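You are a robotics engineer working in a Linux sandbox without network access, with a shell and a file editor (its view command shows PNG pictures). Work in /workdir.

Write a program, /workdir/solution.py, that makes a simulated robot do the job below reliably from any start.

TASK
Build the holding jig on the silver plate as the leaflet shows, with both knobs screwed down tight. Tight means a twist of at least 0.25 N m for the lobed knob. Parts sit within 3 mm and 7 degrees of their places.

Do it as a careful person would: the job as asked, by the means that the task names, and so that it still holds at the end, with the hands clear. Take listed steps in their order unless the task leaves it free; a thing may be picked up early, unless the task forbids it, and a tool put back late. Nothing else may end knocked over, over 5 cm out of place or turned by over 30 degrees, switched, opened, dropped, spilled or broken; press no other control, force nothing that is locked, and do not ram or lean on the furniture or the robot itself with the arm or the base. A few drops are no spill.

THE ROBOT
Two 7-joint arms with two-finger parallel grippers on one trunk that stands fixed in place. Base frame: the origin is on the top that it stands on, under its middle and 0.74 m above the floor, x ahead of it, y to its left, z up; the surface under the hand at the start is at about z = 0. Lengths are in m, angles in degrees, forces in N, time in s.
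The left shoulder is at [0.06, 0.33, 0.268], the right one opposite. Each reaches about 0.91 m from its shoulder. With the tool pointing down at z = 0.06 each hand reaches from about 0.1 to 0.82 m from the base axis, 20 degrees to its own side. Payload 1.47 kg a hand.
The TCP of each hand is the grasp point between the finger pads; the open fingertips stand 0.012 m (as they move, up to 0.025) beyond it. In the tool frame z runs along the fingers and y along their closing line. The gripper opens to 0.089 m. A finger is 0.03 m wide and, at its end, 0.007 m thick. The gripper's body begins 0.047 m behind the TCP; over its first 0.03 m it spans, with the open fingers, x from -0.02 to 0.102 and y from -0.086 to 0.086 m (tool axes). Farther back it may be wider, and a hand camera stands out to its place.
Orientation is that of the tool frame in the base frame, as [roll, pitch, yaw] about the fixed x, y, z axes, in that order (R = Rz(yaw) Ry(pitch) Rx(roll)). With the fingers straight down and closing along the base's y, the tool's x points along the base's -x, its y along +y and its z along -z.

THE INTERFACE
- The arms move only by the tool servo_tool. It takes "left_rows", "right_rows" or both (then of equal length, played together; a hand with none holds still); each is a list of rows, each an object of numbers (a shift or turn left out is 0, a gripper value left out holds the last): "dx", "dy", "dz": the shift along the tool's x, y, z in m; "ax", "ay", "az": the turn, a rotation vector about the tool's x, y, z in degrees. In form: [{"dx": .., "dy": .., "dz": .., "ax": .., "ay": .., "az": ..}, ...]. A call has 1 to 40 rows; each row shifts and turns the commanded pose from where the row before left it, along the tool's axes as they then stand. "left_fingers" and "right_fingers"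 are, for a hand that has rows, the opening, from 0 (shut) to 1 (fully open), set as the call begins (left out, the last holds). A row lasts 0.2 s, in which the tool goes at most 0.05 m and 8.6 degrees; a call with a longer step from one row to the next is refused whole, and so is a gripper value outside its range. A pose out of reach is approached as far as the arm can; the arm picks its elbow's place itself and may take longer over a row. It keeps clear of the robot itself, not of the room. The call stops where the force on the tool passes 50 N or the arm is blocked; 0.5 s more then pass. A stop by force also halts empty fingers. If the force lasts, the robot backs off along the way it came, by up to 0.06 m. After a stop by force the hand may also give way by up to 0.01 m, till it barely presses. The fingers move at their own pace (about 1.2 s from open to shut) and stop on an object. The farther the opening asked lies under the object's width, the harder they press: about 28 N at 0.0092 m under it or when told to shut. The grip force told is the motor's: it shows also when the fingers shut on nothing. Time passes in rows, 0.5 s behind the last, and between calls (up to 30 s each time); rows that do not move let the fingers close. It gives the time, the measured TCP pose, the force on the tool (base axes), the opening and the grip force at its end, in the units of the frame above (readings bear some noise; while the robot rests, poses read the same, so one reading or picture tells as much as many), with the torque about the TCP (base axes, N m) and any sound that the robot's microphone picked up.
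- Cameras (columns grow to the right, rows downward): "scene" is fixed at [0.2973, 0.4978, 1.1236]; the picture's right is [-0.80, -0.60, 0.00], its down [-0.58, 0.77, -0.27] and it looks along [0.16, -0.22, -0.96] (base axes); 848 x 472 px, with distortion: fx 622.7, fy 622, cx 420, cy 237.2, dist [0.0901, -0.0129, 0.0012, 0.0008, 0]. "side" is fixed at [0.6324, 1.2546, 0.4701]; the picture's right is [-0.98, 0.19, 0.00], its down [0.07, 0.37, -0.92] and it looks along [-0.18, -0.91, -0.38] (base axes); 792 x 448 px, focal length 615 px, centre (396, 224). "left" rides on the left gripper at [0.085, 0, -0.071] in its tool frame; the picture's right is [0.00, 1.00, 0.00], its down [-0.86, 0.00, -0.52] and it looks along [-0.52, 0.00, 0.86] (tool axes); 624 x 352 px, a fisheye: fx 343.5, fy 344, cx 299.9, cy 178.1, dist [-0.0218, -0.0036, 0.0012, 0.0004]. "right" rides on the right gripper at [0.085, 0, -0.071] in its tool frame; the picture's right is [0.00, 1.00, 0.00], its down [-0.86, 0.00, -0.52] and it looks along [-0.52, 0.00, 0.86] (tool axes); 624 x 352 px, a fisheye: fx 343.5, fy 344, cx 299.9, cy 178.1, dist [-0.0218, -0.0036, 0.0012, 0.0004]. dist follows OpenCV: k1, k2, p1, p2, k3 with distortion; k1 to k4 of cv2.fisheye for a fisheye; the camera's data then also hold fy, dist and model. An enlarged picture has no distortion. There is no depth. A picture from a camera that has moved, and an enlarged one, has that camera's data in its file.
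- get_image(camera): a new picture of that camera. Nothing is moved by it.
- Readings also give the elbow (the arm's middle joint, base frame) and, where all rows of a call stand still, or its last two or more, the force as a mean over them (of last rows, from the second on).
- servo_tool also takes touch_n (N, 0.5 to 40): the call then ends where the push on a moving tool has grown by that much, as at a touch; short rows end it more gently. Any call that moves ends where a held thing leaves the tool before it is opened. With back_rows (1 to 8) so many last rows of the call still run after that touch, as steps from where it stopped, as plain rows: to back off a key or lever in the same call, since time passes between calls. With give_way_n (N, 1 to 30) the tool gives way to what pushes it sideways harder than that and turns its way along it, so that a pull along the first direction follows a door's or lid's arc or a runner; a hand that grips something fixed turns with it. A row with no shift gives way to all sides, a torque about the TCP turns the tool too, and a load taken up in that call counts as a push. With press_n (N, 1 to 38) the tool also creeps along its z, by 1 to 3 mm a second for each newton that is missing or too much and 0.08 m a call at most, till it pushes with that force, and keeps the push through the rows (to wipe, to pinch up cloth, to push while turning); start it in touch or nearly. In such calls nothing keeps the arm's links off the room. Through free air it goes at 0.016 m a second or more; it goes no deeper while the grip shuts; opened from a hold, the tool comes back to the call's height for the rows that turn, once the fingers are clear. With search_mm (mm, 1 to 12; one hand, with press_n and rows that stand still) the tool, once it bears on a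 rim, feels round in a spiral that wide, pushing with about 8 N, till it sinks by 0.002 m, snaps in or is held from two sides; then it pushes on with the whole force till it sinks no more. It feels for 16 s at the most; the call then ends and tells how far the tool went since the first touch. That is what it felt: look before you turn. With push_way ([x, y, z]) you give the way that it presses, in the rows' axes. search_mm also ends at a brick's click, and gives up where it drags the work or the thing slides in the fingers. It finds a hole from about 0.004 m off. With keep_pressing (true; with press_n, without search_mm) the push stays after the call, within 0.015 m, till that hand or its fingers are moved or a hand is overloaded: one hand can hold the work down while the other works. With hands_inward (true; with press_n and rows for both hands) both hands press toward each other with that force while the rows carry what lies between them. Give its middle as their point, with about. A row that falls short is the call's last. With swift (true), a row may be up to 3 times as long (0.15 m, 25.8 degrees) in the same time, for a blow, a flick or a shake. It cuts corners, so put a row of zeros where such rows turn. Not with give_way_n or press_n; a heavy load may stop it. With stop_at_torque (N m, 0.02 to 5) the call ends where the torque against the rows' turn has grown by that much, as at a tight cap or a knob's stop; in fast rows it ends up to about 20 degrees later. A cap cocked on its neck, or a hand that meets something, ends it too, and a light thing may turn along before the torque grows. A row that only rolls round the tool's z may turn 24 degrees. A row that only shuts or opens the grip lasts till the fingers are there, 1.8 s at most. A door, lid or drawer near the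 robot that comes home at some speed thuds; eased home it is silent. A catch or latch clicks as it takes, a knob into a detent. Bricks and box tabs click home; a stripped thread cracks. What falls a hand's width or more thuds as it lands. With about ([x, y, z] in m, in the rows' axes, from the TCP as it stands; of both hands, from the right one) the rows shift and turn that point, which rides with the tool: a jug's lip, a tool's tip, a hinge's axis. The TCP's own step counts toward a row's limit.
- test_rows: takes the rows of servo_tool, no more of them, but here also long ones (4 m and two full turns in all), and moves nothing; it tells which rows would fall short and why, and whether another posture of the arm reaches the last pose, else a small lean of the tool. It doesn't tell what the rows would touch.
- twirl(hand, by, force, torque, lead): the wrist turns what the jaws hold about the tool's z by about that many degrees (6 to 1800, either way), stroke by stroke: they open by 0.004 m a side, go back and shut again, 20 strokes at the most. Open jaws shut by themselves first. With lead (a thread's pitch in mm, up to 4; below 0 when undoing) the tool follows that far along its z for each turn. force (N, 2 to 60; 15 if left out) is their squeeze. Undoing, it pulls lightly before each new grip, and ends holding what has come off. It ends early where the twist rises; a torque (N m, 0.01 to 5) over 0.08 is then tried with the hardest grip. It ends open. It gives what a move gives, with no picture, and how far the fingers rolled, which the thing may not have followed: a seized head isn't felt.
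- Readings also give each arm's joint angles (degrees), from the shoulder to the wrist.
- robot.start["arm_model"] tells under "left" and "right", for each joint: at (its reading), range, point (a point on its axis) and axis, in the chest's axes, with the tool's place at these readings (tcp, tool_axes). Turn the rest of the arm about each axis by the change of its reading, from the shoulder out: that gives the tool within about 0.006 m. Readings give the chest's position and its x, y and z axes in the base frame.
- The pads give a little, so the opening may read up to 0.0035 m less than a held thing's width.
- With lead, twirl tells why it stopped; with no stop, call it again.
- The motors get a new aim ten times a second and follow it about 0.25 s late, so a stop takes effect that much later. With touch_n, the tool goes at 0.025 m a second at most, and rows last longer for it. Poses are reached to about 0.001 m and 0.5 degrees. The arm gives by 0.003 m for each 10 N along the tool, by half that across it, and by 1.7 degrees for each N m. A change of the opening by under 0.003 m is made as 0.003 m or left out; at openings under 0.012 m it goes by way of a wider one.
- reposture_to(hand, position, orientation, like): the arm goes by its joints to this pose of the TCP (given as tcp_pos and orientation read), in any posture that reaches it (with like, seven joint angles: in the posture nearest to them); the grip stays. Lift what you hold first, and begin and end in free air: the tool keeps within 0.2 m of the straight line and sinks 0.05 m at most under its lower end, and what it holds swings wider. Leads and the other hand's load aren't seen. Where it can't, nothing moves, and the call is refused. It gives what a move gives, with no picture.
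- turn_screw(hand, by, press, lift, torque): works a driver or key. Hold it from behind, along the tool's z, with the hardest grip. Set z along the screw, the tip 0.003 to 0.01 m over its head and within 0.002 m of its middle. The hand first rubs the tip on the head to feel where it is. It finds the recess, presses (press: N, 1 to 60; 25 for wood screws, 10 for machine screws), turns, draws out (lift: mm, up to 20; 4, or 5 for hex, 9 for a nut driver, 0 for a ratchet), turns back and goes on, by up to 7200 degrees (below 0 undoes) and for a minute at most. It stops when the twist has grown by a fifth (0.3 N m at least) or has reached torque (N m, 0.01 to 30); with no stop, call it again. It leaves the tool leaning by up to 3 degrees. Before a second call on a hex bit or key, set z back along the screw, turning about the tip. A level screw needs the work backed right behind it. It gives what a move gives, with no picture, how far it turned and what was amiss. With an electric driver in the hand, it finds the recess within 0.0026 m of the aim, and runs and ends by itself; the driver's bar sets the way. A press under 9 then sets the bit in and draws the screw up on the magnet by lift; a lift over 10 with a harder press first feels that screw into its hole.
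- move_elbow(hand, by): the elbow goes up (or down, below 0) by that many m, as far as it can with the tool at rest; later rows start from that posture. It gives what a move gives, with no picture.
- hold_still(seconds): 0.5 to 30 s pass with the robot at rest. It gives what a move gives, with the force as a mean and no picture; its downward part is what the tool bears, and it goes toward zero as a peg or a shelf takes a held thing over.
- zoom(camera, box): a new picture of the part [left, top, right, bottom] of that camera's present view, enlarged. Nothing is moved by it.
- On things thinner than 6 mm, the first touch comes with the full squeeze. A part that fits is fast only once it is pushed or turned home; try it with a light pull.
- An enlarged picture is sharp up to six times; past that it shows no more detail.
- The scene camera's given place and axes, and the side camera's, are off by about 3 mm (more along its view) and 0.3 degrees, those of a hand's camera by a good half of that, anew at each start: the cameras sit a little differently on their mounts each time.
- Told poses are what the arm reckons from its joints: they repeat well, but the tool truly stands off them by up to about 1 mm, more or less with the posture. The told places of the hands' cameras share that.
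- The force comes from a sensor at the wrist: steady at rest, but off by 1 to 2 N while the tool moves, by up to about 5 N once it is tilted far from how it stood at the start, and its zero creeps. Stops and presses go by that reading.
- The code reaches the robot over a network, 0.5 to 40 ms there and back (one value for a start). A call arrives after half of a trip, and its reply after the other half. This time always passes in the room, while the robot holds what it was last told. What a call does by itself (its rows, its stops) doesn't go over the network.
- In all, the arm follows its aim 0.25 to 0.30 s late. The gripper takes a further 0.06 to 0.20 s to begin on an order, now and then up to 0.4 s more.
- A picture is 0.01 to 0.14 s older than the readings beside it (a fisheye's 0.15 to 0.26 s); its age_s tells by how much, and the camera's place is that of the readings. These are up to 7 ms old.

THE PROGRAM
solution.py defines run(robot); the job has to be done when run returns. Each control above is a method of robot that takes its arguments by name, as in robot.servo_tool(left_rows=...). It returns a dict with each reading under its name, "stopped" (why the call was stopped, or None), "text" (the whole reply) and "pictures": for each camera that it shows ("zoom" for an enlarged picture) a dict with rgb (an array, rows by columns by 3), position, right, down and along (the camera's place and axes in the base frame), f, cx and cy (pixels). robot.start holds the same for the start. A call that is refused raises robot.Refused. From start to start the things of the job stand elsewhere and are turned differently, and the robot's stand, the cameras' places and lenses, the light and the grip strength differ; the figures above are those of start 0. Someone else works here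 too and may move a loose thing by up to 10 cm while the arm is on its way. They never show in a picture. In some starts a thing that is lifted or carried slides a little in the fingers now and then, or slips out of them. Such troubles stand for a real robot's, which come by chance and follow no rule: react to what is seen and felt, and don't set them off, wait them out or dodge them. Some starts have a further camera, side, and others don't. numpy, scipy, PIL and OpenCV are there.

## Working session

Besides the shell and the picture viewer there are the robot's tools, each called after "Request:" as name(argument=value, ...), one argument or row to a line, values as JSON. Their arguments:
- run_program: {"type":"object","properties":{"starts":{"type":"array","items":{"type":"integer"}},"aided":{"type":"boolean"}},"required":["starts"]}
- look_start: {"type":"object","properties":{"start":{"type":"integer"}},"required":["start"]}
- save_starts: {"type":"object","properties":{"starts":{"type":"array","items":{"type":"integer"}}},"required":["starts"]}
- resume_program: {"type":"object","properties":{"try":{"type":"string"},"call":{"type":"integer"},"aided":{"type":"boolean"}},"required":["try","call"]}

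Start 0 reads:
t: 0.0
left_tcp_pos: [0.4085, 0.4895, 0.323]
left_orientation: [179.9, 0.1, -180.0]
left_force: [0.0, 0.0, 0.0]
left_moment: [0.0, 0.0, 0.0]
left_finger_gap: 0.0888
left_finger_force: 0.1
left_joint angles: [-49.1, -20.2, 20.5, 120.2, 7.0, 78.7, 148.9]
left_elbow: [0.038, 0.2761, 0.56]
right_tcp_pos: [0.4622, 0.0272, 0.3088]
right_orientation: [-180.0, 0.0, 180.0]
right_force: [0.0, 0.0, 0.0]
right_moment: [0.0, 0.0, 0.0]
right_finger_gap: 0.0888
right_finger_force: 0.1
right_joint angles: [33.5, 11.9, 9.3, 89.2, -1.9, 79.1, -137.0]
right_elbow: [0.148, -0.2621, 0.5438]
chest position: [-0.0, -0.0002, 0.268]
chest axes: [[1.0, 0.0, 0.0], [0.0, 1.0, 0.0], [0.0, 0.0, 1.0]]
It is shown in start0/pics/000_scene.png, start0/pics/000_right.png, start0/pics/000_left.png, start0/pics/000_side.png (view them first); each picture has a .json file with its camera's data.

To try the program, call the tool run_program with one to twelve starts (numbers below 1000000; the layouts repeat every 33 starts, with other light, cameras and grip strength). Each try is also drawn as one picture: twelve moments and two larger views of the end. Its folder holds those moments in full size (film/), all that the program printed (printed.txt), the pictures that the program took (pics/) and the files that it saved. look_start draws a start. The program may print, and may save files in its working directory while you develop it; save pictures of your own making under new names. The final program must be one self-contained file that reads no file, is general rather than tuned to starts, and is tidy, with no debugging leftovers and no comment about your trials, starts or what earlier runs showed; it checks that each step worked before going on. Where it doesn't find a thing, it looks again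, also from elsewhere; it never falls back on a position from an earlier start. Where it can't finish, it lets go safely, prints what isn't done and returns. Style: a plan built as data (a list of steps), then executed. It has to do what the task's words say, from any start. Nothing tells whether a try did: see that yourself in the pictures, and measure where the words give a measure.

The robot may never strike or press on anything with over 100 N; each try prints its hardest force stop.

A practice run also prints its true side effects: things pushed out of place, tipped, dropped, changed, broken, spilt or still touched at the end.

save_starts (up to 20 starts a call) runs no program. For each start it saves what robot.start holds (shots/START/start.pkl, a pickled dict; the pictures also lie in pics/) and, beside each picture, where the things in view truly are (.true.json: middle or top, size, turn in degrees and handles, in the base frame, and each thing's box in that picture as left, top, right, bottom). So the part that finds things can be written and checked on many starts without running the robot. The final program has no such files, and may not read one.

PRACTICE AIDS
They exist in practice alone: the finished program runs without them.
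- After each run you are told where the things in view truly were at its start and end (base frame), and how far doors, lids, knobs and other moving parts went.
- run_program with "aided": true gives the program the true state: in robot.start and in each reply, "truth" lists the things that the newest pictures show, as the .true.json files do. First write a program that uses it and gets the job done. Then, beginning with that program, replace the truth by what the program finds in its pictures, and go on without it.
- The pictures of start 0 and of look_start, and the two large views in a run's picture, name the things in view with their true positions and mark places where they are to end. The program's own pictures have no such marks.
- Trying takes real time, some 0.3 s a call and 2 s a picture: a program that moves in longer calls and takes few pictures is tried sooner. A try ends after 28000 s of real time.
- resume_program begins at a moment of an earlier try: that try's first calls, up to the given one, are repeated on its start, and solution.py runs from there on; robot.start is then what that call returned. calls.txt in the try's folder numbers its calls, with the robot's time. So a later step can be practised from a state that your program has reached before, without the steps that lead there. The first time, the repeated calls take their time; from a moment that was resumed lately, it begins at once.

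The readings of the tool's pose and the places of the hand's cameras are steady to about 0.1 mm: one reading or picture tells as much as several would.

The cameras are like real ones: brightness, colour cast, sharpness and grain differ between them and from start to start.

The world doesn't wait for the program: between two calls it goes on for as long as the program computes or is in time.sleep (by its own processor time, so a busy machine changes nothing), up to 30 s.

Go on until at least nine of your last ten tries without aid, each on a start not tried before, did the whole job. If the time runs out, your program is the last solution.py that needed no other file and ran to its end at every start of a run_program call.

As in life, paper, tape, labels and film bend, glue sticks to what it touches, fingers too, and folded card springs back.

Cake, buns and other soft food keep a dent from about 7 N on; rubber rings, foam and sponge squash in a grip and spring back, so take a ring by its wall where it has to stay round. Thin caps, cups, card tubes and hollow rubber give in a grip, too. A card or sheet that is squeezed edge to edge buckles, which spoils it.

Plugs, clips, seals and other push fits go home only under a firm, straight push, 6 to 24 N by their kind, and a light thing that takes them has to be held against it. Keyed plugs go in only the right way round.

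```bash
cd /workdir; ls -laR . | head -50; nproc; free -g; python3 -V; python3 -c "import cv2, numpy, scipy; print(cv2.__version__, numpy.__version__, scipy.__version__)"
```

```text
.:
total 16
drwxr-xr-x  4 agent agent 4096 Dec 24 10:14 .
drwxr-xr-x 22 root  root  4096 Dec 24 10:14 ..
drwxr-xr-x  2 agent agent 4096 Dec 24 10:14 pics
drwxr-xr-x  3 agent agent 4096 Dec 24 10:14 start0

./pics:
total 8
drwxr-xr-x 2 agent agent 4096 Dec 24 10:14 .
drwxr-xr-x 4 agent agent 4096 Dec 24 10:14 ..

./start0:
total 12
drwxr-xr-x 3 agent agent 4096 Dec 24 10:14 .
drwxr-xr-x 4 agent agent 4096 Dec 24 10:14 ..
drwxr-xr-x 2 agent agent 4096 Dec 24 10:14 pics

./start0/pics:
total 1744
drwxr-xr-x 2 agent agent   4096 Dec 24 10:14 .
drwxr-xr-x 3 agent agent   4096 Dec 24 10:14 ..
-rw-r--r-- 1 agent agent    271 Jan  1  1970 000_left.json
-rw-r--r-- 1 agent agent 311540 Jan  1  1970 000_left.png
-rw-r--r-- 1 agent agent    274 Jan  1  1970 000_right.json
-rw-r--r-- 1 agent agent 301099 Jan  1  1970 000_right.png
-rw-r--r-- 1 agent agent    277 Jan  1  1970 000_scene.json
-rw-r--r-- 1 agent agent 622781 Jan  1  1970 000_scene.png
-rw-r--r-- 1 agent agent    196 Jan  1  1970 000_side.json
-rw-r--r-- 1 agent agent 514753 Jan  1  1970 000_side.png
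2
               total        used        free      shared  buff/cache   available
Mem:               3           0           3           0           0           3
Swap:              0           0           0
Python 3.13.15
4.12.0 2.3.5 1.16.1
```

View /workdir/start0/pics/000_scene.png

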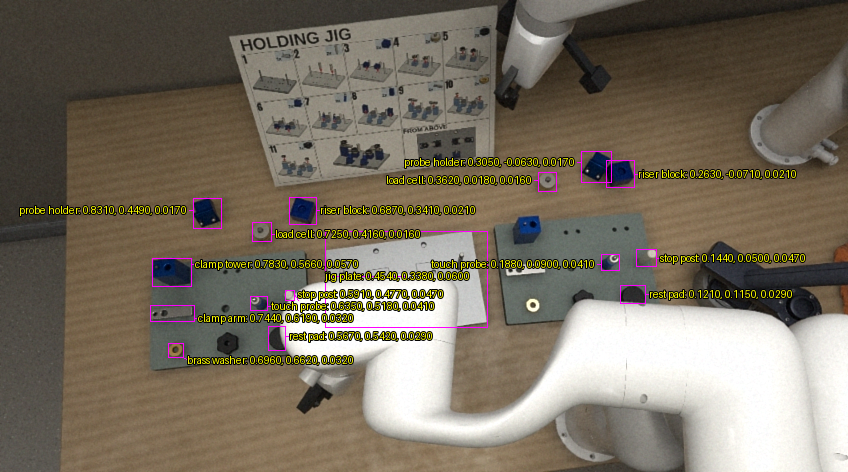

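View /workdir/start0/pics/000_right.png

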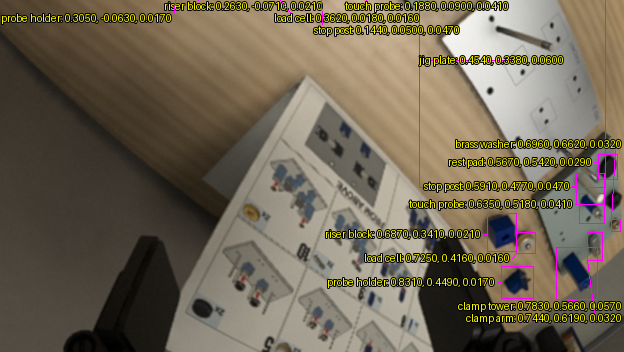

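View /workdir/start0/pics/000_left.png

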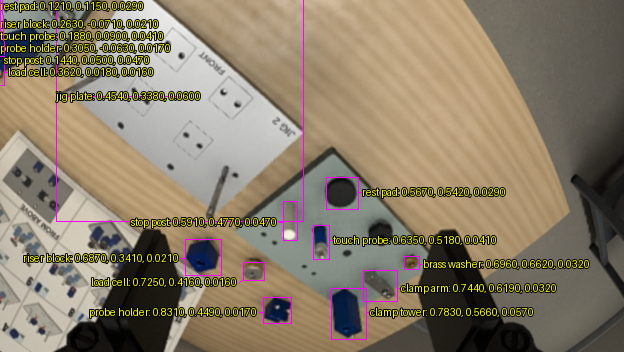

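View /workdir/start0/pics/000_side.png

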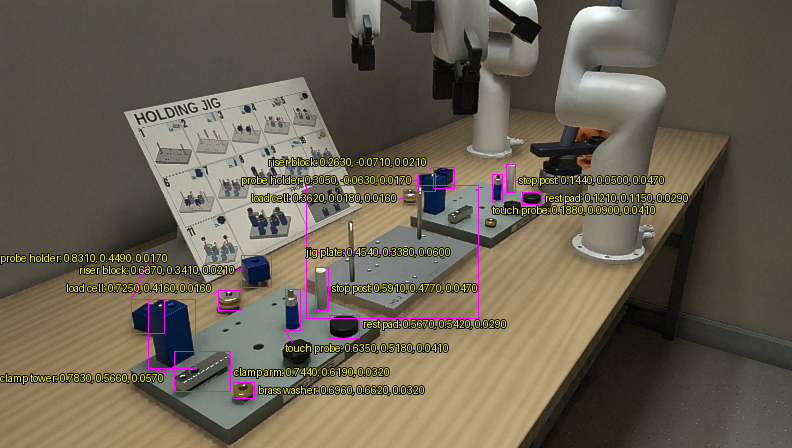

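Request:
save_starts(
  starts=[0,1,2,3,4,5,6,7,8,9,10,11,12,13,14,15,16,17,18,19],
)

```text
shots/0: start.pkl, pics/000_scene.true.json, pics/000_right.true.json, pics/000_left.true.json, pics/000_side.true.json
shots/1: start.pkl, pics/000_scene.true.json, pics/000_right.true.json, pics/000_left.true.json, pics/000_side.true.json
shots/2: start.pkl, pics/000_scene.true.json, pics/000_right.true.json, pics/000_left.true.json, pics/000_side.true.json
shots/3: start.pkl, pics/000_scene.true.json, pics/000_right.true.json, pics/000_left.true.json, pics/000_side.true.json
shots/4: start.pkl, pics/000_scene.true.json, pics/000_right.true.json, pics/000_left.true.json, pics/000_side.true.json
shots/5: start.pkl, pics/000_scene.true.json, pics/000_right.true.json, pics/000_left.true.json, pics/000_side.true.json
shots/6: start.pkl, pics/000_scene.true.json, pics/000_right.true.json, pics/000_left.true.json, pics/000_side.true.json
shots/7: start.pkl, pics/000_scene.true.json, pics/000_right.true.json, pics/000_left.true.json, pics/000_side.true.json
shots/8: start.pkl, pics/000_scene.true.json, pics/000_right.true.json, pics/000_left.true.json, pics/000_side.true.json
shots/9: start.pkl, pics/000_scene.true.json, pics/000_right.true.json, pics/000_left.true.json, pics/000_side.true.json
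shots/10: start.pkl, pics/000_scene.true.json, pics/000_right.true.json, pics/000_left.true.json, pics/000_side.true.json
shots/11: start.pkl, pics/000_scene.true.json, pics/000_right.true.json, pics/000_left.true.json, pics/000_side.true.json
shots/12: start.pkl, pics/000_scene.true.json, pics/000_right.true.json, pics/000_left.true.json, pics/000_side.true.json
shots/13: start.pkl, pics/000_scene.true.json, pics/000_right.true.json, pics/000_left.true.json, pics/000_side.true.json
shots/14: start.pkl, pics/000_scene.true.json, pics/000_right.true.json, pics/000_left.true.json, pics/000_side.true.json
shots/15: start.pkl, pics/000_scene.true.json, pics/000_right.true.json, pics/000_left.true.json, pics/000_side.true.json
shots/16: start.pkl, pics/000_scene.true.json, pics/000_right.true.json, pics/000_left.true.json, pics/000_side.true.json
shots/17: start.pkl, pics/000_scene.true.json, pics/000_right.true.json, pics/000_left.true.json, pics/000_side.true.json
shots/18: start.pkl, pics/000_scene.true.json, pics/000_right.true.json, pics/000_left.true.json, pics/000_side.true.json
shots/19: start.pkl, pics/000_scene.true.json, pics/000_right.true.json, pics/000_left.true.json, pics/000_side.true.json
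```

```bash
cd /workdir; cat start0/pics/*.json; ls -R shots | head -40; cat shots/0/pics/*scene.true.json
```

```text
{"position": [0.3231, 0.4898, 0.3928], "right": [0.0013, 1.0, 0.0016], "down": [0.8551, -0.002, 0.5185], "along": [0.5185, 0.0007, -0.8551], "f": 343.5, "cx": 299.9, "cy": 178.1, "fy": 344.0, "dist": [-0.0218, -0.0036, 0.0012, 0.0004], "model": "fisheye", "age_s": 0.204}{"position": [0.3779, 0.0283, 0.3802], "right": [0.0022, 1.0, -0.0004], "down": [0.8561, -0.0017, 0.5168], "along": [0.5168, -0.0014, -0.8561], "f": 343.5, "cx": 299.9, "cy": 178.1, "fy": 344.0, "dist": [-0.0218, -0.0036, 0.0012, 0.0004], "model": "fisheye", "age_s": 0.181}{"position": [0.2973, 0.4978, 1.1236], "right": [-0.7999, -0.6002, 0.0], "down": [-0.5775, 0.7696, -0.2724], "along": [0.1635, -0.2179, -0.9622], "f": 622.7, "cx": 420.0, "cy": 237.2, "fy": 622.0, "dist": [0.0901, -0.0129, 0.0012, 0.0008, 0], "model": "radial", "age_s": 0.118}{"position": [0.6324, 1.2546, 0.4701], "right": [-0.9817, 0.1903, 0.0], "down": [0.0724, 0.3733, -0.9249], "along": [-0.176, -0.908, -0.3802], "f": 615.4, "cx": 396.0, "cy": 224.0, "age_s": 0.103}shots:
0
1
10
11
12
13
14
15
16
17
18
19
2
3
4
5
6
7
8
9

shots/0:
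pics
start.pkl

shots/0/pics:
000_left.json
000_left.png
000_left.true.json
000_right.json
000_right.png
000_right.true.json
000_scene.json
000_scene.png
000_scene.true.json
000_side.json
000_side.png
000_side.true.json

{"time_s": 0.0, "things": [{"name": "jig plate", "centre": [0.454, 0.338, 0.06], "size": [0.27, 0.17, 0.12], "yaw": -135.0, "tilt": 0, "foot_top_z": [0.0, 0.12], "box": [325, 231, 487, 327]}, {"name": "riser block", "centre": [0.687, 0.341, 0.021], "size": [0.036, 0.036, 0.041], "yaw": 110.0, "tilt": 0, "foot_top_z": [0.0, 0.041], "box": [289, 197, 316, 224]}, {"name": "load cell", "centre": [0.725, 0.416, 0.016], "size": [0.032, 0.032, 0.031], "yaw": -133.0, "tilt": 0, "foot_top_z": [0.0, 0.031], "box": [252, 222, 271, 241]}, {"name": "rest pad", "centre": [0.567, 0.542, 0.029], "size": [0.04, 0.04, 0.013], "yaw": -137.0, "tilt": 0, "foot_top_z": [0.022, 0.035], "box": [268, 326, 285, 350]}, {"name": "probe holder", "centre": [0.831, 0.449, 0.017], "size": [0.036, 0.038, 0.053], "yaw": 58.0, "tilt": 110, "foot_top_z": [-0.01, 0.044], "box": [193, 198, 221, 228]}, {"name": "touch probe", "centre": [0.635, 0.518, 0.041], "size": [0.018, 0.018, 0.074], "yaw": -137.0, "tilt": 0, "foot_top_z": [0.004, 0.079], "box": [250, 296, 267, 310]}, {"name": "stop post", "centre": [0.591, 0.477, 0.047], "size": [0.015, 0.015, 0.074], "yaw": -137.0, "tilt": 0, "foot_top_z": [0.011, 0.084], "box": [285, 290, 294, 300]}, {"name": "clamp tower", "centre": [0.783, 0.566, 0.057], "size": [0.036, 0.03, 0.092], "yaw": -137.0, "tilt": 0, "foot_top_z": [0.011, 0.103], "box": [152, 258, 191, 286]}, {"name": "clamp arm", "centre": [0.744, 0.619, 0.032], "size": [0.069, 0.018, 0.018], "yaw": -137.0, "tilt": 0, "foot_top_z": [0.023, 0.041], "box": [150, 305, 194, 321]}, {"name": "brass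 washer", "centre": [0.696, 0.662, 0.032], "size": [0.021, 0.021, 0.006], "yaw": -137.0, "tilt": 0, "foot_top_z": [0.029, 0.035], "box": [168, 343, 183, 357]}, {"name": "riser block", "centre": [0.263, -0.071, 0.021], "size": [0.036, 0.036, 0.041], "yaw": 138.0, "tilt": 0, "foot_top_z": [0.0, 0.041], "box": [606, 160, 634, 187]}, {"name": "load cell", "centre": [0.362, 0.018, 0.016], "size": [0.032, 0.032, 0.031], "yaw": -37.0, "tilt": 0, "foot_top_z": [0.0, 0.031], "box": [538, 172, 556, 191]}, {"name": "rest pad", "centre": [0.121, 0.115, 0.029], "size": [0.04, 0.04, 0.013], "yaw": -138.0, "tilt": 0, "foot_top_z": [0.022, 0.035], "box": [620, 285, 645, 303]}, {"name": "probe holder", "centre": [0.305, -0.063, 0.017], "size": [0.036, 0.038, 0.053], "yaw": 6.0, "tilt": 110, "foot_top_z": [-0.01, 0.044], "box": [581, 151, 611, 182]}, {"name": "touch probe", "centre": [0.188, 0.09, 0.041], "size": [0.018, 0.018, 0.074], "yaw": -138.0, "tilt": 0, "foot_top_z": [0.004, 0.079], "box": [601, 254, 619, 270]}, {"name": "stop post", "centre": [0.144, 0.05, 0.047], "size": [0.015, 0.015, 0.074], "yaw": -138.0, "tilt": 0, "foot_top_z": [0.011, 0.084], "box": [636, 249, 656, 266]}]}
```

```bash
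cd /workdir; cat > dump.py <<'E'
import pickle,sys,json,glob
s=pickle.load(open('shots/0/start.pkl','rb'))
for k,v in s.items():
    if k=='pictures':
        for c,p in v.items(): print(c,{a:(b if a!='rgb' else b.shape) for a,b in p.items()})
    else: print(k,':',v)
E
python3 dump.py; for c in left right side; do echo; echo $c; cat shots/0/pics/*$c.true.json | python3 -c "
import json,sys
d=json.load(sys.stdin)
for t in d['things']: print(t)
"; done
```

```text
stopped : None
text : t: 0.0
left_tcp_pos: [0.4085, 0.4895, 0.323]
left_orientation: [179.9, 0.1, -180.0]
left_force: [0.0, 0.0, 0.0]
left_moment: [0.0, 0.0, 0.0]
left_finger_gap: 0.0888
left_finger_force: 0.1
left_joint angles: [-49.1, -20.2, 20.5, 120.2, 7.0, 78.7, 148.9]
left_elbow: [0.038, 0.2761, 0.56]
right_tcp_pos: [0.4622, 0.0272, 0.3088]
right_orientation: [-180.0, 0.0, 180.0]
right_force: [0.0, 0.0, 0.0]
right_moment: [0.0, 0.0, 0.0]
right_finger_gap: 0.0888
right_finger_force: 0.1
right_joint angles: [33.5, 11.9, 9.3, 89.2, -1.9, 79.1, -137.0]
right_elbow: [0.148, -0.2621, 0.5438]
chest position: [-0.0, -0.0002, 0.268]
chest axes: [[1.0, 0.0, 0.0], [0.0, 1.0, 0.0], [0.0, 0.0, 1.0]]
t : 0.0
left_tcp_pos : [0.4085, 0.4895, 0.323]
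left_orientation : [179.9, 0.1, -180.0]
left_force : [0.0, 0.0, 0.0]
left_moment : [0.0, 0.0, 0.0]
left_finger_gap : 0.0888
left_finger_force : 0.1
left_joint angles : [-49.1, -20.2, 20.5, 120.2, 7.0, 78.7, 148.9]
left_elbow : [0.038, 0.2761, 0.56]
right_tcp_pos : [0.4622, 0.0272, 0.3088]
right_orientation : [-180.0, 0.0, 180.0]
right_force : [0.0, 0.0, 0.0]
right_moment : [0.0, 0.0, 0.0]
right_finger_gap : 0.0888
right_finger_force : 0.1
right_joint angles : [33.5, 11.9, 9.3, 89.2, -1.9, 79.1, -137.0]
right_elbow : [0.148, -0.2621, 0.5438]
chest position : [-0.0, -0.0002, 0.268]
chest axes : [[1.0, 0.0, 0.0], [0.0, 1.0, 0.0], [0.0, 0.0, 1.0]]
scene {'position': array([0.2973, 0.4978, 1.1236]), 'right': array([-0.7999, -0.6002,  0.    ]), 'down': array([-0.5775,  0.7696, -0.2724]), 'along': array([ 0.1635, -0.2179, -0.9622]), 'f': 622.7, 'cx': 420.0, 'cy': 237.2, 'fy': 622.0, 'dist': array([ 0.0901, -0.0129,  0.0012,  0.0008,  0.    ]), 'model': 'radial', 'age_s': 0.118, 'rgb': (472, 848, 3)}
right {'position': array([0.3779, 0.0283, 0.3802]), 'right': array([ 2.2e-03,  1.0e+00, -4.0e-04]), 'down': array([ 0.8561, -0.0017,  0.5168]), 'along': array([ 0.5168, -0.0014, -0.8561]), 'f': 343.5, 'cx': 299.9, 'cy': 178.1, 'fy': 344.0, 'dist': array([-0.0218, -0.0036,  0.0012,  0.0004]), 'model': 'fisheye', 'age_s': 0.181, 'rgb': (352, 624, 3)}
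left {'position': array([0.3231, 0.4898, 0.3928]), 'right': array([0.0013, 1.    , 0.0016]), 'down': array([ 0.8551, -0.002 ,  0.5185]), 'along': array([ 5.185e-01,  7.000e-04, -8.551e-01]), 'f': 343.5, 'cx': 299.9, 'cy': 178.1, 'fy': 344.0, 'dist': array([-0.0218, -0.0036,  0.0012,  0.0004]), 'model': 'fisheye', 'age_s': 0.204, 'rgb': (352, 624, 3)}
side {'position': array([0.6324, 1.2546, 0.4701]), 'right': array([-0.9817,  0.1903,  0.    ]), 'down': array([ 0.0724,  0.3733, -0.9249]), 'along': array([-0.176 , -0.908 , -0.3802]), 'f': 615.4, 'cx': 396.0, 'cy': 224.0, 'age_s': 0.103, 'rgb': (448, 792, 3)}
arm_model : {'left': {'at': [-49.09, -20.19, 20.48, 120.2, 7.04, 78.72, 148.9], 'range': [[-175.0, 175.0], [-116.0, 118.0], [-175.0, 175.0], [-3.0, 181.0], [-175.0, 175.0], [-95.0, 178.0], [-175.0, 175.0]], 'point': [[0.06, 0.33, 0.0], [0.06, 0.33, 0.0], [-0.0062, 0.2536, 0.275], [0.0379, 0.2764, 0.292], [0.3431, 0.4497, 0.3015], [0.3431, 0.4497, 0.3015], [0.4084, 0.4892, 0.2047]], 'axis': [[0.0, 0.0, -1.0], [-0.7557, 0.6549, 0.0], [0.2261, 0.2609, -0.9385], [-0.493, 0.8616, 0.1208], [-0.8398, -0.5075, 0.1927], [-0.5171, 0.8559, 0.0006], [-0.0023, -0.002, 1.0]], 'slides': [False, False, False, False, False, False, False], 'tcp': [0.4087, 0.4895, 0.0549], 'tool_axes': [[-1.0, -0.0006, -0.0023], [-0.0006, 1.0, 0.002], [0.0023, 0.002, -1.0]]}, 'right': {'at': [33.46, 11.88, 9.34, 89.16, -1.94, 79.12, -137.01], 'range': [[-175.0, 175.0], [-116.0, 118.0], [-175.0, 175.0], [-3.0, 181.0], [-175.0, 175.0], [-95.0, 178.0], [-175.0, 175.0]], 'point': [[0.06, -0.33, 0.0], [0.06, -0.33, 0.0], [0.1103, -0.2967, 0.2868], [0.1479, -0.2617, 0.2761], [0.4065, -0.0244, 0.2875], [0.4065, -0.0244, 0.2875], [0.4621, 0.0274, 0.1905]], 'axis': [[0.0, 0.0, 1.0], [-0.5514, 0.8343, 0.0], [0.1717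, 0.1135, 0.9786], [-0.6766, 0.7356, 0.0334], [0.7185, 0.6694, -0.1887], [-0.6817, 0.7317, 0.0001], [0.0, 0.0001, -1.0]], 'slides': [False, False, False, False, False, False, False], 'tcp': [0.4621, 0.0275, 0.0407], 'tool_axes': [[-1.0, 0.0004, 0.0], [0.0004, 1.0, 0.0001], [0.0, 0.0001, -1.0]]}}

left
{'name': 'jig plate', 'centre': [0.454, 0.338, 0.06], 'size': [0.27, 0.17, 0.12], 'yaw': -135.0, 'tilt': 0, 'foot_top_z': [0.0, 0.12], 'box': [56, -32, 303, 221]}
{'name': 'riser block', 'centre': [0.687, 0.341, 0.021], 'size': [0.036, 0.036, 0.041], 'yaw': 110.0, 'tilt': 0, 'foot_top_z': [0.0, 0.041], 'box': [185, 239, 221, 275]}
{'name': 'load cell', 'centre': [0.725, 0.416, 0.016], 'size': [0.032, 0.032, 0.031], 'yaw': -133.0, 'tilt': 0, 'foot_top_z': [0.0, 0.031], 'box': [243, 262, 264, 280]}
{'name': 'rest pad', 'centre': [0.567, 0.542, 0.029], 'size': [0.04, 0.04, 0.013], 'yaw': -137.0, 'tilt': 0, 'foot_top_z': [0.022, 0.035], 'box': [326, 177, 358, 209]}
{'name': 'probe holder', 'centre': [0.831, 0.449, 0.017], 'size': [0.036, 0.038, 0.053], 'yaw': 58.0, 'tilt': 110, 'foot_top_z': [-0.01, 0.044], 'box': [263, 297, 291, 323]}
{'name': 'touch probe', 'centre': [0.635, 0.518, 0.041], 'size': [0.018, 0.018, 0.074], 'yaw': -137.0, 'tilt': 0, 'foot_top_z': [0.004, 0.079], 'box': [313, 225, 329, 259]}
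{'name': 'stop post', 'centre': [0.591, 0.477, 0.047], 'size': [0.015, 0.015, 0.074], 'yaw': -137.0, 'tilt': 0, 'foot_top_z': [0.011, 0.084], 'box': [283, 201, 297, 240]}
{'name': 'clamp tower', 'centre': [0.783, 0.566, 0.057], 'size': [0.036, 0.03, 0.092], 'yaw': -137.0, 'tilt': 0, 'foot_top_z': [0.011, 0.103], 'box': [331, 288, 366, 339]}
{'name': 'clamp arm', 'centre': [0.744, 0.619, 0.032], 'size': [0.069, 0.018, 0.018], 'yaw': -137.0, 'tilt': 0, 'foot_top_z': [0.023, 0.041], 'box': [363, 270, 397, 301]}
{'name': 'brass washer', 'centre': [0.696, 0.662, 0.032], 'size': [0.021, 0.021, 0.006], 'yaw': -137.0, 'tilt': 0, 'foot_top_z': [0.029, 0.035], 'box': [404, 256, 419, 269]}
{'name': 'riser block', 'centre': [0.263, -0.071, 0.021], 'size': [0.036, 0.036, 0.041], 'yaw': 138.0, 'tilt': 0, 'foot_top_z': [0.0, 0.041], 'box': [-63, -2, -28, 49]}
{'name': 'load cell', 'centre': [0.362, 0.018, 0.016], 'size': [0.032, 0.032, 0.031], 'yaw': -37.0, 'tilt': 0, 'foot_top_z': [0.0, 0.031], 'box': [-19, 56, 4, 85]}
{'name': 'rest pad', 'centre': [0.121, 0.115, 0.029], 'size': [0.04, 0.04, 0.013], 'yaw': -138.0, 'tilt': 0, 'foot_top_z': [0.022, 0.035], 'box': [-12, -129, 46, -68]}
{'name': 'probe holder', 'centre': [0.305, -0.063, 0.017], 'size': [0.036, 0.038, 0.053], 'yaw': 6.0, 'tilt': 110, 'foot_top_z': [-0.01, 0.044], 'box': [-54, 25, -19, 66]}
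{'name': 'touch probe', 'centre': [0.188, 0.09, 0.041], 'size': [0.018, 0.018, 0.074], 'yaw': -138.0, 'tilt': 0, 'foot_top_z': [0.004, 0.079], 'box': [-35, -77, 23, -20]}
{'name': 'stop post', 'centre': [0.144, 0.05, 0.047], 'size': [0.015, 0.015, 0.074], 'yaw': -138.0, 'tilt': 0, 'foot_top_z': [0.011, 0.084], 'box': [-28, -84, 0, -52]}

right
{'name': 'jig plate', 'centre': [0.454, 0.338, 0.06], 'size': [0.27, 0.17, 0.12], 'yaw': -135.0, 'tilt': 0, 'foot_top_z': [0.0, 0.12], 'box': [419, -70, 605, 187]}
{'name': 'riser block', 'centre': [0.687, 0.341, 0.021], 'size': [0.036, 0.036, 0.041], 'yaw': 110.0, 'tilt': 0, 'foot_top_z': [0.0, 0.041], 'box': [487, 213, 516, 251]}
{'name': 'load cell', 'centre': [0.725, 0.416, 0.016], 'size': [0.032, 0.032, 0.031], 'yaw': -133.0, 'tilt': 0, 'foot_top_z': [0.0, 0.031], 'box': [516, 232, 535, 253]}
{'name': 'rest pad', 'centre': [0.567, 0.542, 0.029], 'size': [0.04, 0.04, 0.013], 'yaw': -137.0, 'tilt': 0, 'foot_top_z': [0.022, 0.035], 'box': [598, 154, 617, 179]}
{'name': 'probe holder', 'centre': [0.831, 0.449, 0.017], 'size': [0.036, 0.038, 0.053], 'yaw': 58.0, 'tilt': 110, 'foot_top_z': [-0.01, 0.044], 'box': [501, 266, 533, 298]}
{'name': 'touch probe', 'centre': [0.635, 0.518, 0.041], 'size': [0.018, 0.018, 0.074], 'yaw': -137.0, 'tilt': 0, 'foot_top_z': [0.004, 0.079], 'box': [579, 193, 604, 223]}
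{'name': 'stop post', 'centre': [0.591, 0.477, 0.047], 'size': [0.015, 0.015, 0.074], 'yaw': -137.0, 'tilt': 0, 'foot_top_z': [0.011, 0.084], 'box': [576, 173, 604, 204]}
{'name': 'clamp tower', 'centre': [0.783, 0.566, 0.057], 'size': [0.036, 0.03, 0.092], 'yaw': -137.0, 'tilt': 0, 'foot_top_z': [0.011, 0.103], 'box': [556, 247, 597, 299]}
{'name': 'clamp arm', 'centre': [0.744, 0.619, 0.032], 'size': [0.069, 0.018, 0.018], 'yaw': -137.0, 'tilt': 0, 'foot_top_z': [0.023, 0.041], 'box': [587, 232, 602, 260]}
{'name': 'brass washer', 'centre': [0.696, 0.662, 0.032], 'size': [0.021, 0.021, 0.006], 'yaw': -137.0, 'tilt': 0, 'foot_top_z': [0.029, 0.035], 'box': [611, 219, 620, 231]}
{'name': 'riser block', 'centre': [0.263, -0.071, 0.021], 'size': [0.036, 0.036, 0.041], 'yaw': 138.0, 'tilt': 0, 'foot_top_z': [0.0, 0.041], 'box': [164, -134, 233, -76]}
{'name': 'load cell', 'centre': [0.362, 0.018, 0.016], 'size': [0.032, 0.032, 0.031], 'yaw': -37.0, 'tilt': 0, 'foot_top_z': [0.0, 0.031], 'box': [274, -37, 307, -7]}
{'name': 'rest pad', 'centre': [0.121, 0.115, 0.029], 'size': [0.04, 0.04, 0.013], 'yaw': -138.0, 'tilt': 0, 'foot_top_z': [0.022, 0.035]}
{'name': 'probe holder', 'centre': [0.305, -0.063, 0.017], 'size': [0.036, 0.038, 0.053], 'yaw': 6.0, 'tilt': 110, 'foot_top_z': [-0.01, 0.044], 'box': [178, -93, 239, -47]}
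{'name': 'touch probe', 'centre': [0.188, 0.09, 0.041], 'size': [0.018, 0.018, 0.074], 'yaw': -138.0, 'tilt': 0, 'foot_top_z': [0.004, 0.079], 'box': [345, -193, 387, -155]}
{'name': 'stop post', 'centre': [0.144, 0.05, 0.047], 'size': [0.015, 0.015, 0.074], 'yaw': -138.0, 'tilt': 0, 'foot_top_z': [0.011, 0.084], 'box': [314, -200, 330, -194]}

side
{'name': 'jig plate', 'centre': [0.454, 0.338, 0.06], 'size': [0.27, 0.17, 0.12], 'yaw': -135.0, 'tilt': 0, 'foot_top_z': [0.0, 0.12], 'box': [306, 185, 478, 318]}
{'name': 'riser block', 'centre': [0.687, 0.341, 0.021], 'size': [0.036, 0.036, 0.041], 'yaw': 110.0, 'tilt': 0, 'foot_top_z': [0.0, 0.041], 'box': [241, 255, 271, 287]}
{'name': 'load cell', 'centre': [0.725, 0.416, 0.016], 'size': [0.032, 0.032, 0.031], 'yaw': -133.0, 'tilt': 0, 'foot_top_z': [0.0, 0.031], 'box': [218, 290, 241, 310]}
{'name': 'rest pad', 'centre': [0.567, 0.542, 0.029], 'size': [0.04, 0.04, 0.013], 'yaw': -137.0, 'tilt': 0, 'foot_top_z': [0.022, 0.035], 'box': [329, 315, 359, 338]}
{'name': 'probe holder', 'centre': [0.831, 0.449, 0.017], 'size': [0.036, 0.038, 0.053], 'yaw': 58.0, 'tilt': 110, 'foot_top_z': [-0.01, 0.044], 'box': [131, 299, 164, 333]}
{'name': 'touch probe', 'centre': [0.635, 0.518, 0.041], 'size': [0.018, 0.018, 0.074], 'yaw': -137.0, 'tilt': 0, 'foot_top_z': [0.004, 0.079], 'box': [285, 289, 300, 330]}
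{'name': 'stop post', 'centre': [0.591, 0.477, 0.047], 'size': [0.015, 0.015, 0.074], 'yaw': -137.0, 'tilt': 0, 'foot_top_z': [0.011, 0.084], 'box': [315, 267, 328, 310]}
{'name': 'clamp tower', 'centre': [0.783, 0.566, 0.057], 'size': [0.036, 0.03, 0.092], 'yaw': -137.0, 'tilt': 0, 'foot_top_z': [0.011, 0.103], 'box': [148, 299, 195, 368]}
{'name': 'clamp arm', 'centre': [0.744, 0.619, 0.032], 'size': [0.069, 0.018, 0.018], 'yaw': -137.0, 'tilt': 0, 'foot_top_z': [0.023, 0.041], 'box': [174, 351, 230, 391]}
{'name': 'brass washer', 'centre': [0.696, 0.662, 0.032], 'size': [0.021, 0.021, 0.006], 'yaw': -137.0, 'tilt': 0, 'foot_top_z': [0.029, 0.035], 'box': [233, 382, 254, 398]}
{'name': 'riser block', 'centre': [0.263, -0.071, 0.021], 'size': [0.036, 0.036, 0.041], 'yaw': 138.0, 'tilt': 0, 'foot_top_z': [0.0, 0.041], 'box': [433, 167, 454, 188]}
{'name': 'load cell', 'centre': [0.362, 0.018, 0.016], 'size': [0.032, 0.032, 0.031], 'yaw': -37.0, 'tilt': 0, 'foot_top_z': [0.0, 0.031], 'box': [403, 189, 417, 203]}
{'name': 'rest pad', 'centre': [0.121, 0.115, 0.029], 'size': [0.04, 0.04, 0.013], 'yaw': -138.0, 'tilt': 0, 'foot_top_z': [0.022, 0.035], 'box': [522, 192, 541, 204]}
{'name': 'probe holder', 'centre': [0.305, -0.063, 0.017], 'size': [0.036, 0.038, 0.053], 'yaw': 6.0, 'tilt': 110, 'foot_top_z': [-0.01, 0.044], 'box': [418, 173, 435, 191]}
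{'name': 'touch probe', 'centre': [0.188, 0.09, 0.041], 'size': [0.018, 0.018, 0.074], 'yaw': -138.0, 'tilt': 0, 'foot_top_z': [0.004, 0.079], 'box': [492, 174, 502, 201]}
{'name': 'stop post', 'centre': [0.144, 0.05, 0.047], 'size': [0.015, 0.015, 0.074], 'yaw': -138.0, 'tilt': 0, 'foot_top_z': [0.011, 0.084], 'box': [506, 164, 515, 192]}
```

```bash
cd /workdir; mkdir -p v; cat > mont.py <<'E'
import cv2,numpy as np,sys
def mont(files,cols,out,scale=1,labels=None):
    ims=[cv2.imread(f) for f in files]
    h=max(i.shape[0] for i in ims);w=max(i.shape[1] for i in ims)
    rows=(len(ims)+cols-1)//cols
    M=np.zeros((rows*h,cols*w,3),np.uint8)
    for k,i in enumerate(ims):
        if labels: cv2.putText(i,str(labels[k]),(5,20),0,0.7,(0,255,255),2)
        M[k//cols*h:k//cols*h+i.shape[0],k%cols*w:k%cols*w+i.shape[1]]=i
    if scale!=1: M=cv2.resize(M,None,fx=scale,fy=scale,interpolation=cv2.INTER_AREA if scale<1 else cv2.INTER_CUBIC)
    cv2.imwrite(out,M)
if __name__=='__main__':
    mont(sys.argv[4:],int(sys.argv[2]),sys.argv[1],float(sys.argv[3]))
E
python3 -c "
from mont import mont
mont([f'shots/{i}/pics/000_scene.png' for i in range(0,6)],2,'v/m1.png',1,list(range(0,6)))
mont([f'shots/{i}/pics/000_scene.png' for i in range(6,12)],2,'v/m2.png',1,list(range(6,12)))
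"
```

```text
(no output)
```

View /workdir/v/m1.png

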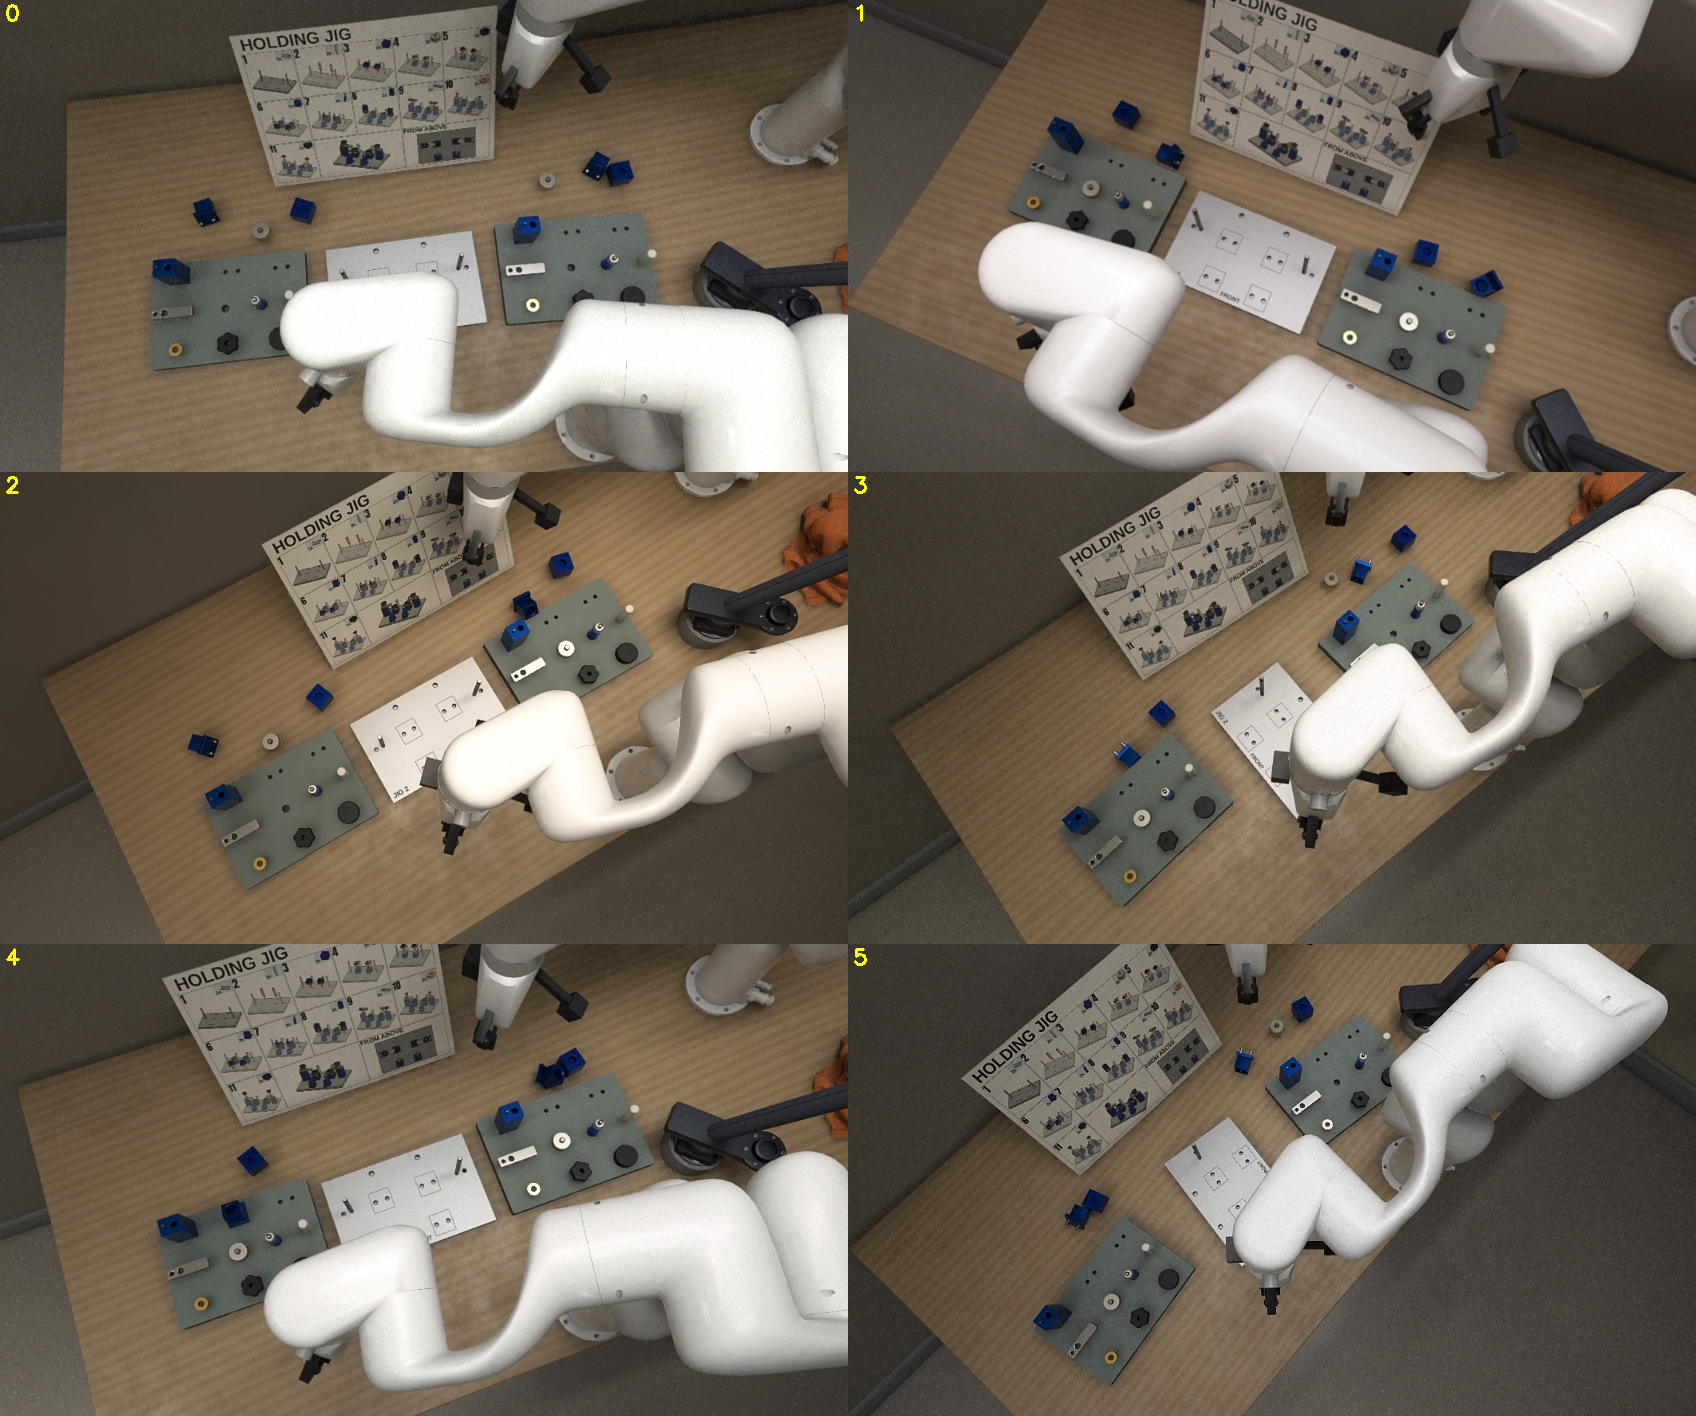

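```bash
cd /workdir; cat > solution.py <<'E'
def run(robot):
    for box in [(225,0,365,80),(340,0,500,80),(240,60,380,140),(360,60,500,140),(260,120,400,198),(380,105,520,183)]:
        r=robot.zoom(camera='scene',box=list(box))
    print(r['text'])
    print({k:v for k,v in r['pictures']['zoom'].items() if k!='rgb'}, r['pictures']['zoom']['rgb'].shape)
    for box in [(120,70,370,270),(120,290,320,420),(200,240,400,370),(390,150,550,250),(290,180,490,320)]:
        r=robot.zoom(camera='side',box=list(box))
    print({k:v for k,v in r['pictures']['zoom'].items() if k!='rgb'}, r['pictures']['zoom']['rgb'].shape)
    print(r.get('truth'))
E
```

```text
(no output)
```

Request:
run_program(
  starts=[0],
  aided=true,
)

```text
start 0: the program ran to its end; ended at 0 s after 11 calls; force stops 0; side effects: none; picture: runs/002_start0/film.png
truly, at the start (base frame, m): jig plate middle [0.454, 0.338, 0.06], turned -135.0 degrees; riser block middle [0.687, 0.341, 0.021], turned 110.0 degrees; load cell middle [0.725, 0.416, 0.016], turned -133.0 degrees; rest pad middle [0.567, 0.542, 0.029], turned -137.0 degrees; probe holder middle [0.831, 0.449, 0.017], turned 58.0 degrees; touch probe middle [0.635, 0.518, 0.041], turned -137.0 degrees; stop post middle [0.591, 0.477, 0.047], turned -137.0 degrees; clamp tower middle [0.783, 0.566, 0.057], turned -137.0 degrees; clamp arm middle [0.744, 0.619, 0.032], turned -137.0 degrees; brass washer middle [0.696, 0.662, 0.032], turned -137.0 degrees; riser block middle [0.263, -0.071, 0.021], turned 138.0 degrees; load cell middle [0.362, 0.018, 0.016], turned -37.0 degrees; rest pad middle [0.121, 0.115, 0.029], turned -138.0 degrees; probe holder middle [0.305, -0.063, 0.017], turned 6.0 degrees;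 touch probe middle [0.188, 0.09, 0.041], turned -138.0 degrees; stop post middle [0.144, 0.05, 0.047], turned -138.0 degrees
truly, at the end (base frame, m): jig plate middle [0.454, 0.338, 0.06], turned -135.0 degrees; riser block middle [0.687, 0.341, 0.021], turned 110.0 degrees; load cell middle [0.725, 0.416, 0.016], turned -133.0 degrees; rest pad middle [0.567, 0.542, 0.029], turned -137.0 degrees; probe holder middle [0.831, 0.449, 0.017], turned 58.0 degrees; touch probe middle [0.635, 0.518, 0.041], turned -137.0 degrees; stop post middle [0.591, 0.477, 0.047], turned -137.0 degrees; clamp tower middle [0.783, 0.566, 0.057], turned -137.0 degrees; clamp arm middle [0.744, 0.619, 0.032], turned -137.0 degrees; brass washer middle [0.696, 0.662, 0.032], turned -137.0 degrees; riser block middle [0.263, -0.071, 0.021], turned 138.0 degrees; load cell middle [0.362, 0.018, 0.016], turned -37.0 degrees; rest pad middle [0.121, 0.115, 0.029], turned -138.0 degrees; probe holder middle [0.305, -0.063, 0.017], turned 6.0 degrees; touch probe middle [0.188, 0.09, 0.041], turned -138.0 degrees; stop post middle [0.144, 0.05, 0.047], turned -138.0 degrees
546, 0.4701]), 'right': array([-0.9817,  0.1903,  0.    ]), 'down': array([ 0.0724,  0.3733, -0.9249]), 'along': array([-0.176 , -0.908 , -0.3802]), 'f': 1969.4, 'cx': 415.2, 'cy': 140.8, 'age_s': 0.103} (448, 792, 3)
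[{'name': 'jig plate', 'centre': [0.454, 0.338, 0.06], 'size': [0.27, 0.17, 0.12], 'yaw': -135.0, 'tilt': 0, 'foot_top_z': [0.0, 0.12]}, {'name': 'riser block', 'centre': [0.687, 0.341, 0.021], 'size': [0.036, 0.036, 0.041], 'yaw': 110.0, 'tilt': 0, 'foot_top_z': [0.0, 0.041]}, {'name': 'load cell', 'centre': [0.725, 0.416, 0.016], 'size': [0.032, 0.032, 0.031], 'yaw': -133.0, 'tilt': 0, 'foot_top_z': [0.0, 0.031]}, {'name': 'rest pad', 'centre': [0.567, 0.542, 0.029], 'size': [0.04, 0.04, 0.013], 'yaw': -137.0, 'tilt': 0, 'foot_top_z': [0.022, 0.035]}, {'name': 'probe holder', 'centre': [0.831, 0.449, 0.017], 'size': [0.036, 0.038, 0.053], 'yaw': 58.0, 'tilt': 110, 'foot_top_z': [-0.01, 0.044]}, {'name': 'touch probe', 'centre': [0.635, 0.518, 0.041], 'size': [0.018, 0.018, 0.074], 'yaw': -137.0, 'tilt': 0, 'foot_top_z': [0.004, 0.079]}, {'name': 'stop post', 'centre': [0.591, 0.477, 0.047], 'size': [0.015, 0.015, 0.074], 'yaw': -137.0, 'tilt': 0, 'foot_top_z': [0.011, 0.084]}, {'name': 'clamp tower', 'centre': [0.783, 0.566, 0.057], 'size': [0.036, 0.03, 0.092], 'yaw': -137.0, 'tilt': 0, 'foot_top_z': [0.011, 0.103]}, {'name': 'clamp arm', 'centre': [0.744, 0.619, 0.032], 'size': [0.069, 0.018, 0.018], 'yaw': -137.0, 'tilt': 0, 'foot_top_z': [0.023, 0.041]}, {'name': 'brass washer', 'centre': [0.696, 0.662, 0.032], 'size': [0.021, 0.021, 0.006], 'yaw': -137.0, 'tilt': 0, 'foot_top_z': [0.029, 0.035]}, {'name': 'riser block', 'centre': [0.263, -0.071, 0.021], 'size': [0.036, 0.036, 0.041], 'yaw': 138.0, 'tilt': 0, 'foot_top_z': [0.0, 0.041]}, {'name': 'load cell', 'centre': [0.362, 0.018, 0.016], 'size': [0.032, 0.032, 0.031], 'yaw': -37.0, 'tilt': 0, 'foot_top_z': [0.0, 0.031]}, {'name': 'rest pad', 'centre': [0.121, 0.115, 0.029], 'size': [0.04, 0.04, 0.013], 'yaw': -138.0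, 'tilt': 0, 'foot_top_z': [0.022, 0.035]}, {'name': 'probe holder', 'centre': [0.305, -0.063, 0.017], 'size': [0.036, 0.038, 0.053], 'yaw': 6.0, 'tilt': 110, 'foot_top_z': [-0.01, 0.044]}, {'name': 'touch probe', 'centre': [0.188, 0.09, 0.041], 'size': [0.018, 0.018, 0.074], 'yaw': -138.0, 'tilt': 0, 'foot_top_z': [0.004, 0.079]}, {'name': 'stop post', 'centre': [0.144, 0.05, 0.047], 'size': [0.015, 0.015, 0.074], 'yaw': -138.0, 'tilt': 0, 'foot_top_z': [0.011, 0.084]}]
```

```bash
cd /workdir; ls runs/002_start0 runs/002_start0/*; cat runs/002_start0/calls.txt; python3 mont.py v/z1.png 2 1 runs/002_start0/pics/00[1-6]*zoom*.png; python3 mont.py v/z2.png 2 1 runs/002_start0/pics/00[7-9]*zoom*.png runs/002_start0/pics/01*zoom*.png
```

```text
runs/002_start0/calls.txt
runs/002_start0/film.png
runs/002_start0/printed.txt
runs/002_start0/solution.py

runs/002_start0:
calls.txt
film
film.png
pics
printed.txt
solution.py

runs/002_start0/film:
00_0s.png
01_0s.png
02_0s.png
03_0s.png
04_0s.png
05_0s.png
06_0s.png
07_0s.png
08_0s.png
09_0s.png
10_0s.png
11_0s.png

runs/002_start0/pics:
000_left.json
000_left.png
000_right.json
000_right.png
000_scene.json
000_scene.png
000_side.json
000_side.png
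001_zoom.json
001_zoom.png
002_zoom.json
002_zoom.png
003_zoom.json
003_zoom.png
004_zoom.json
004_zoom.png
005_zoom.json
005_zoom.png
006_zoom.json
006_zoom.png
007_zoom.json
007_zoom.png
008_zoom.json
008_zoom.png
009_zoom.json
009_zoom.png
010_zoom.json
010_zoom.png
011_zoom.json
011_zoom.png
1 0.1 s zoom
2 0.1 s zoom
3 0.1 s zoom
4 0.1 s zoom
5 0.1 s zoom
6 0.1 s zoom
7 0.1 s zoom
8 0.2 s zoom
9 0.2 s zoom
10 0.2 s zoom
11 0.2 s zoom
```

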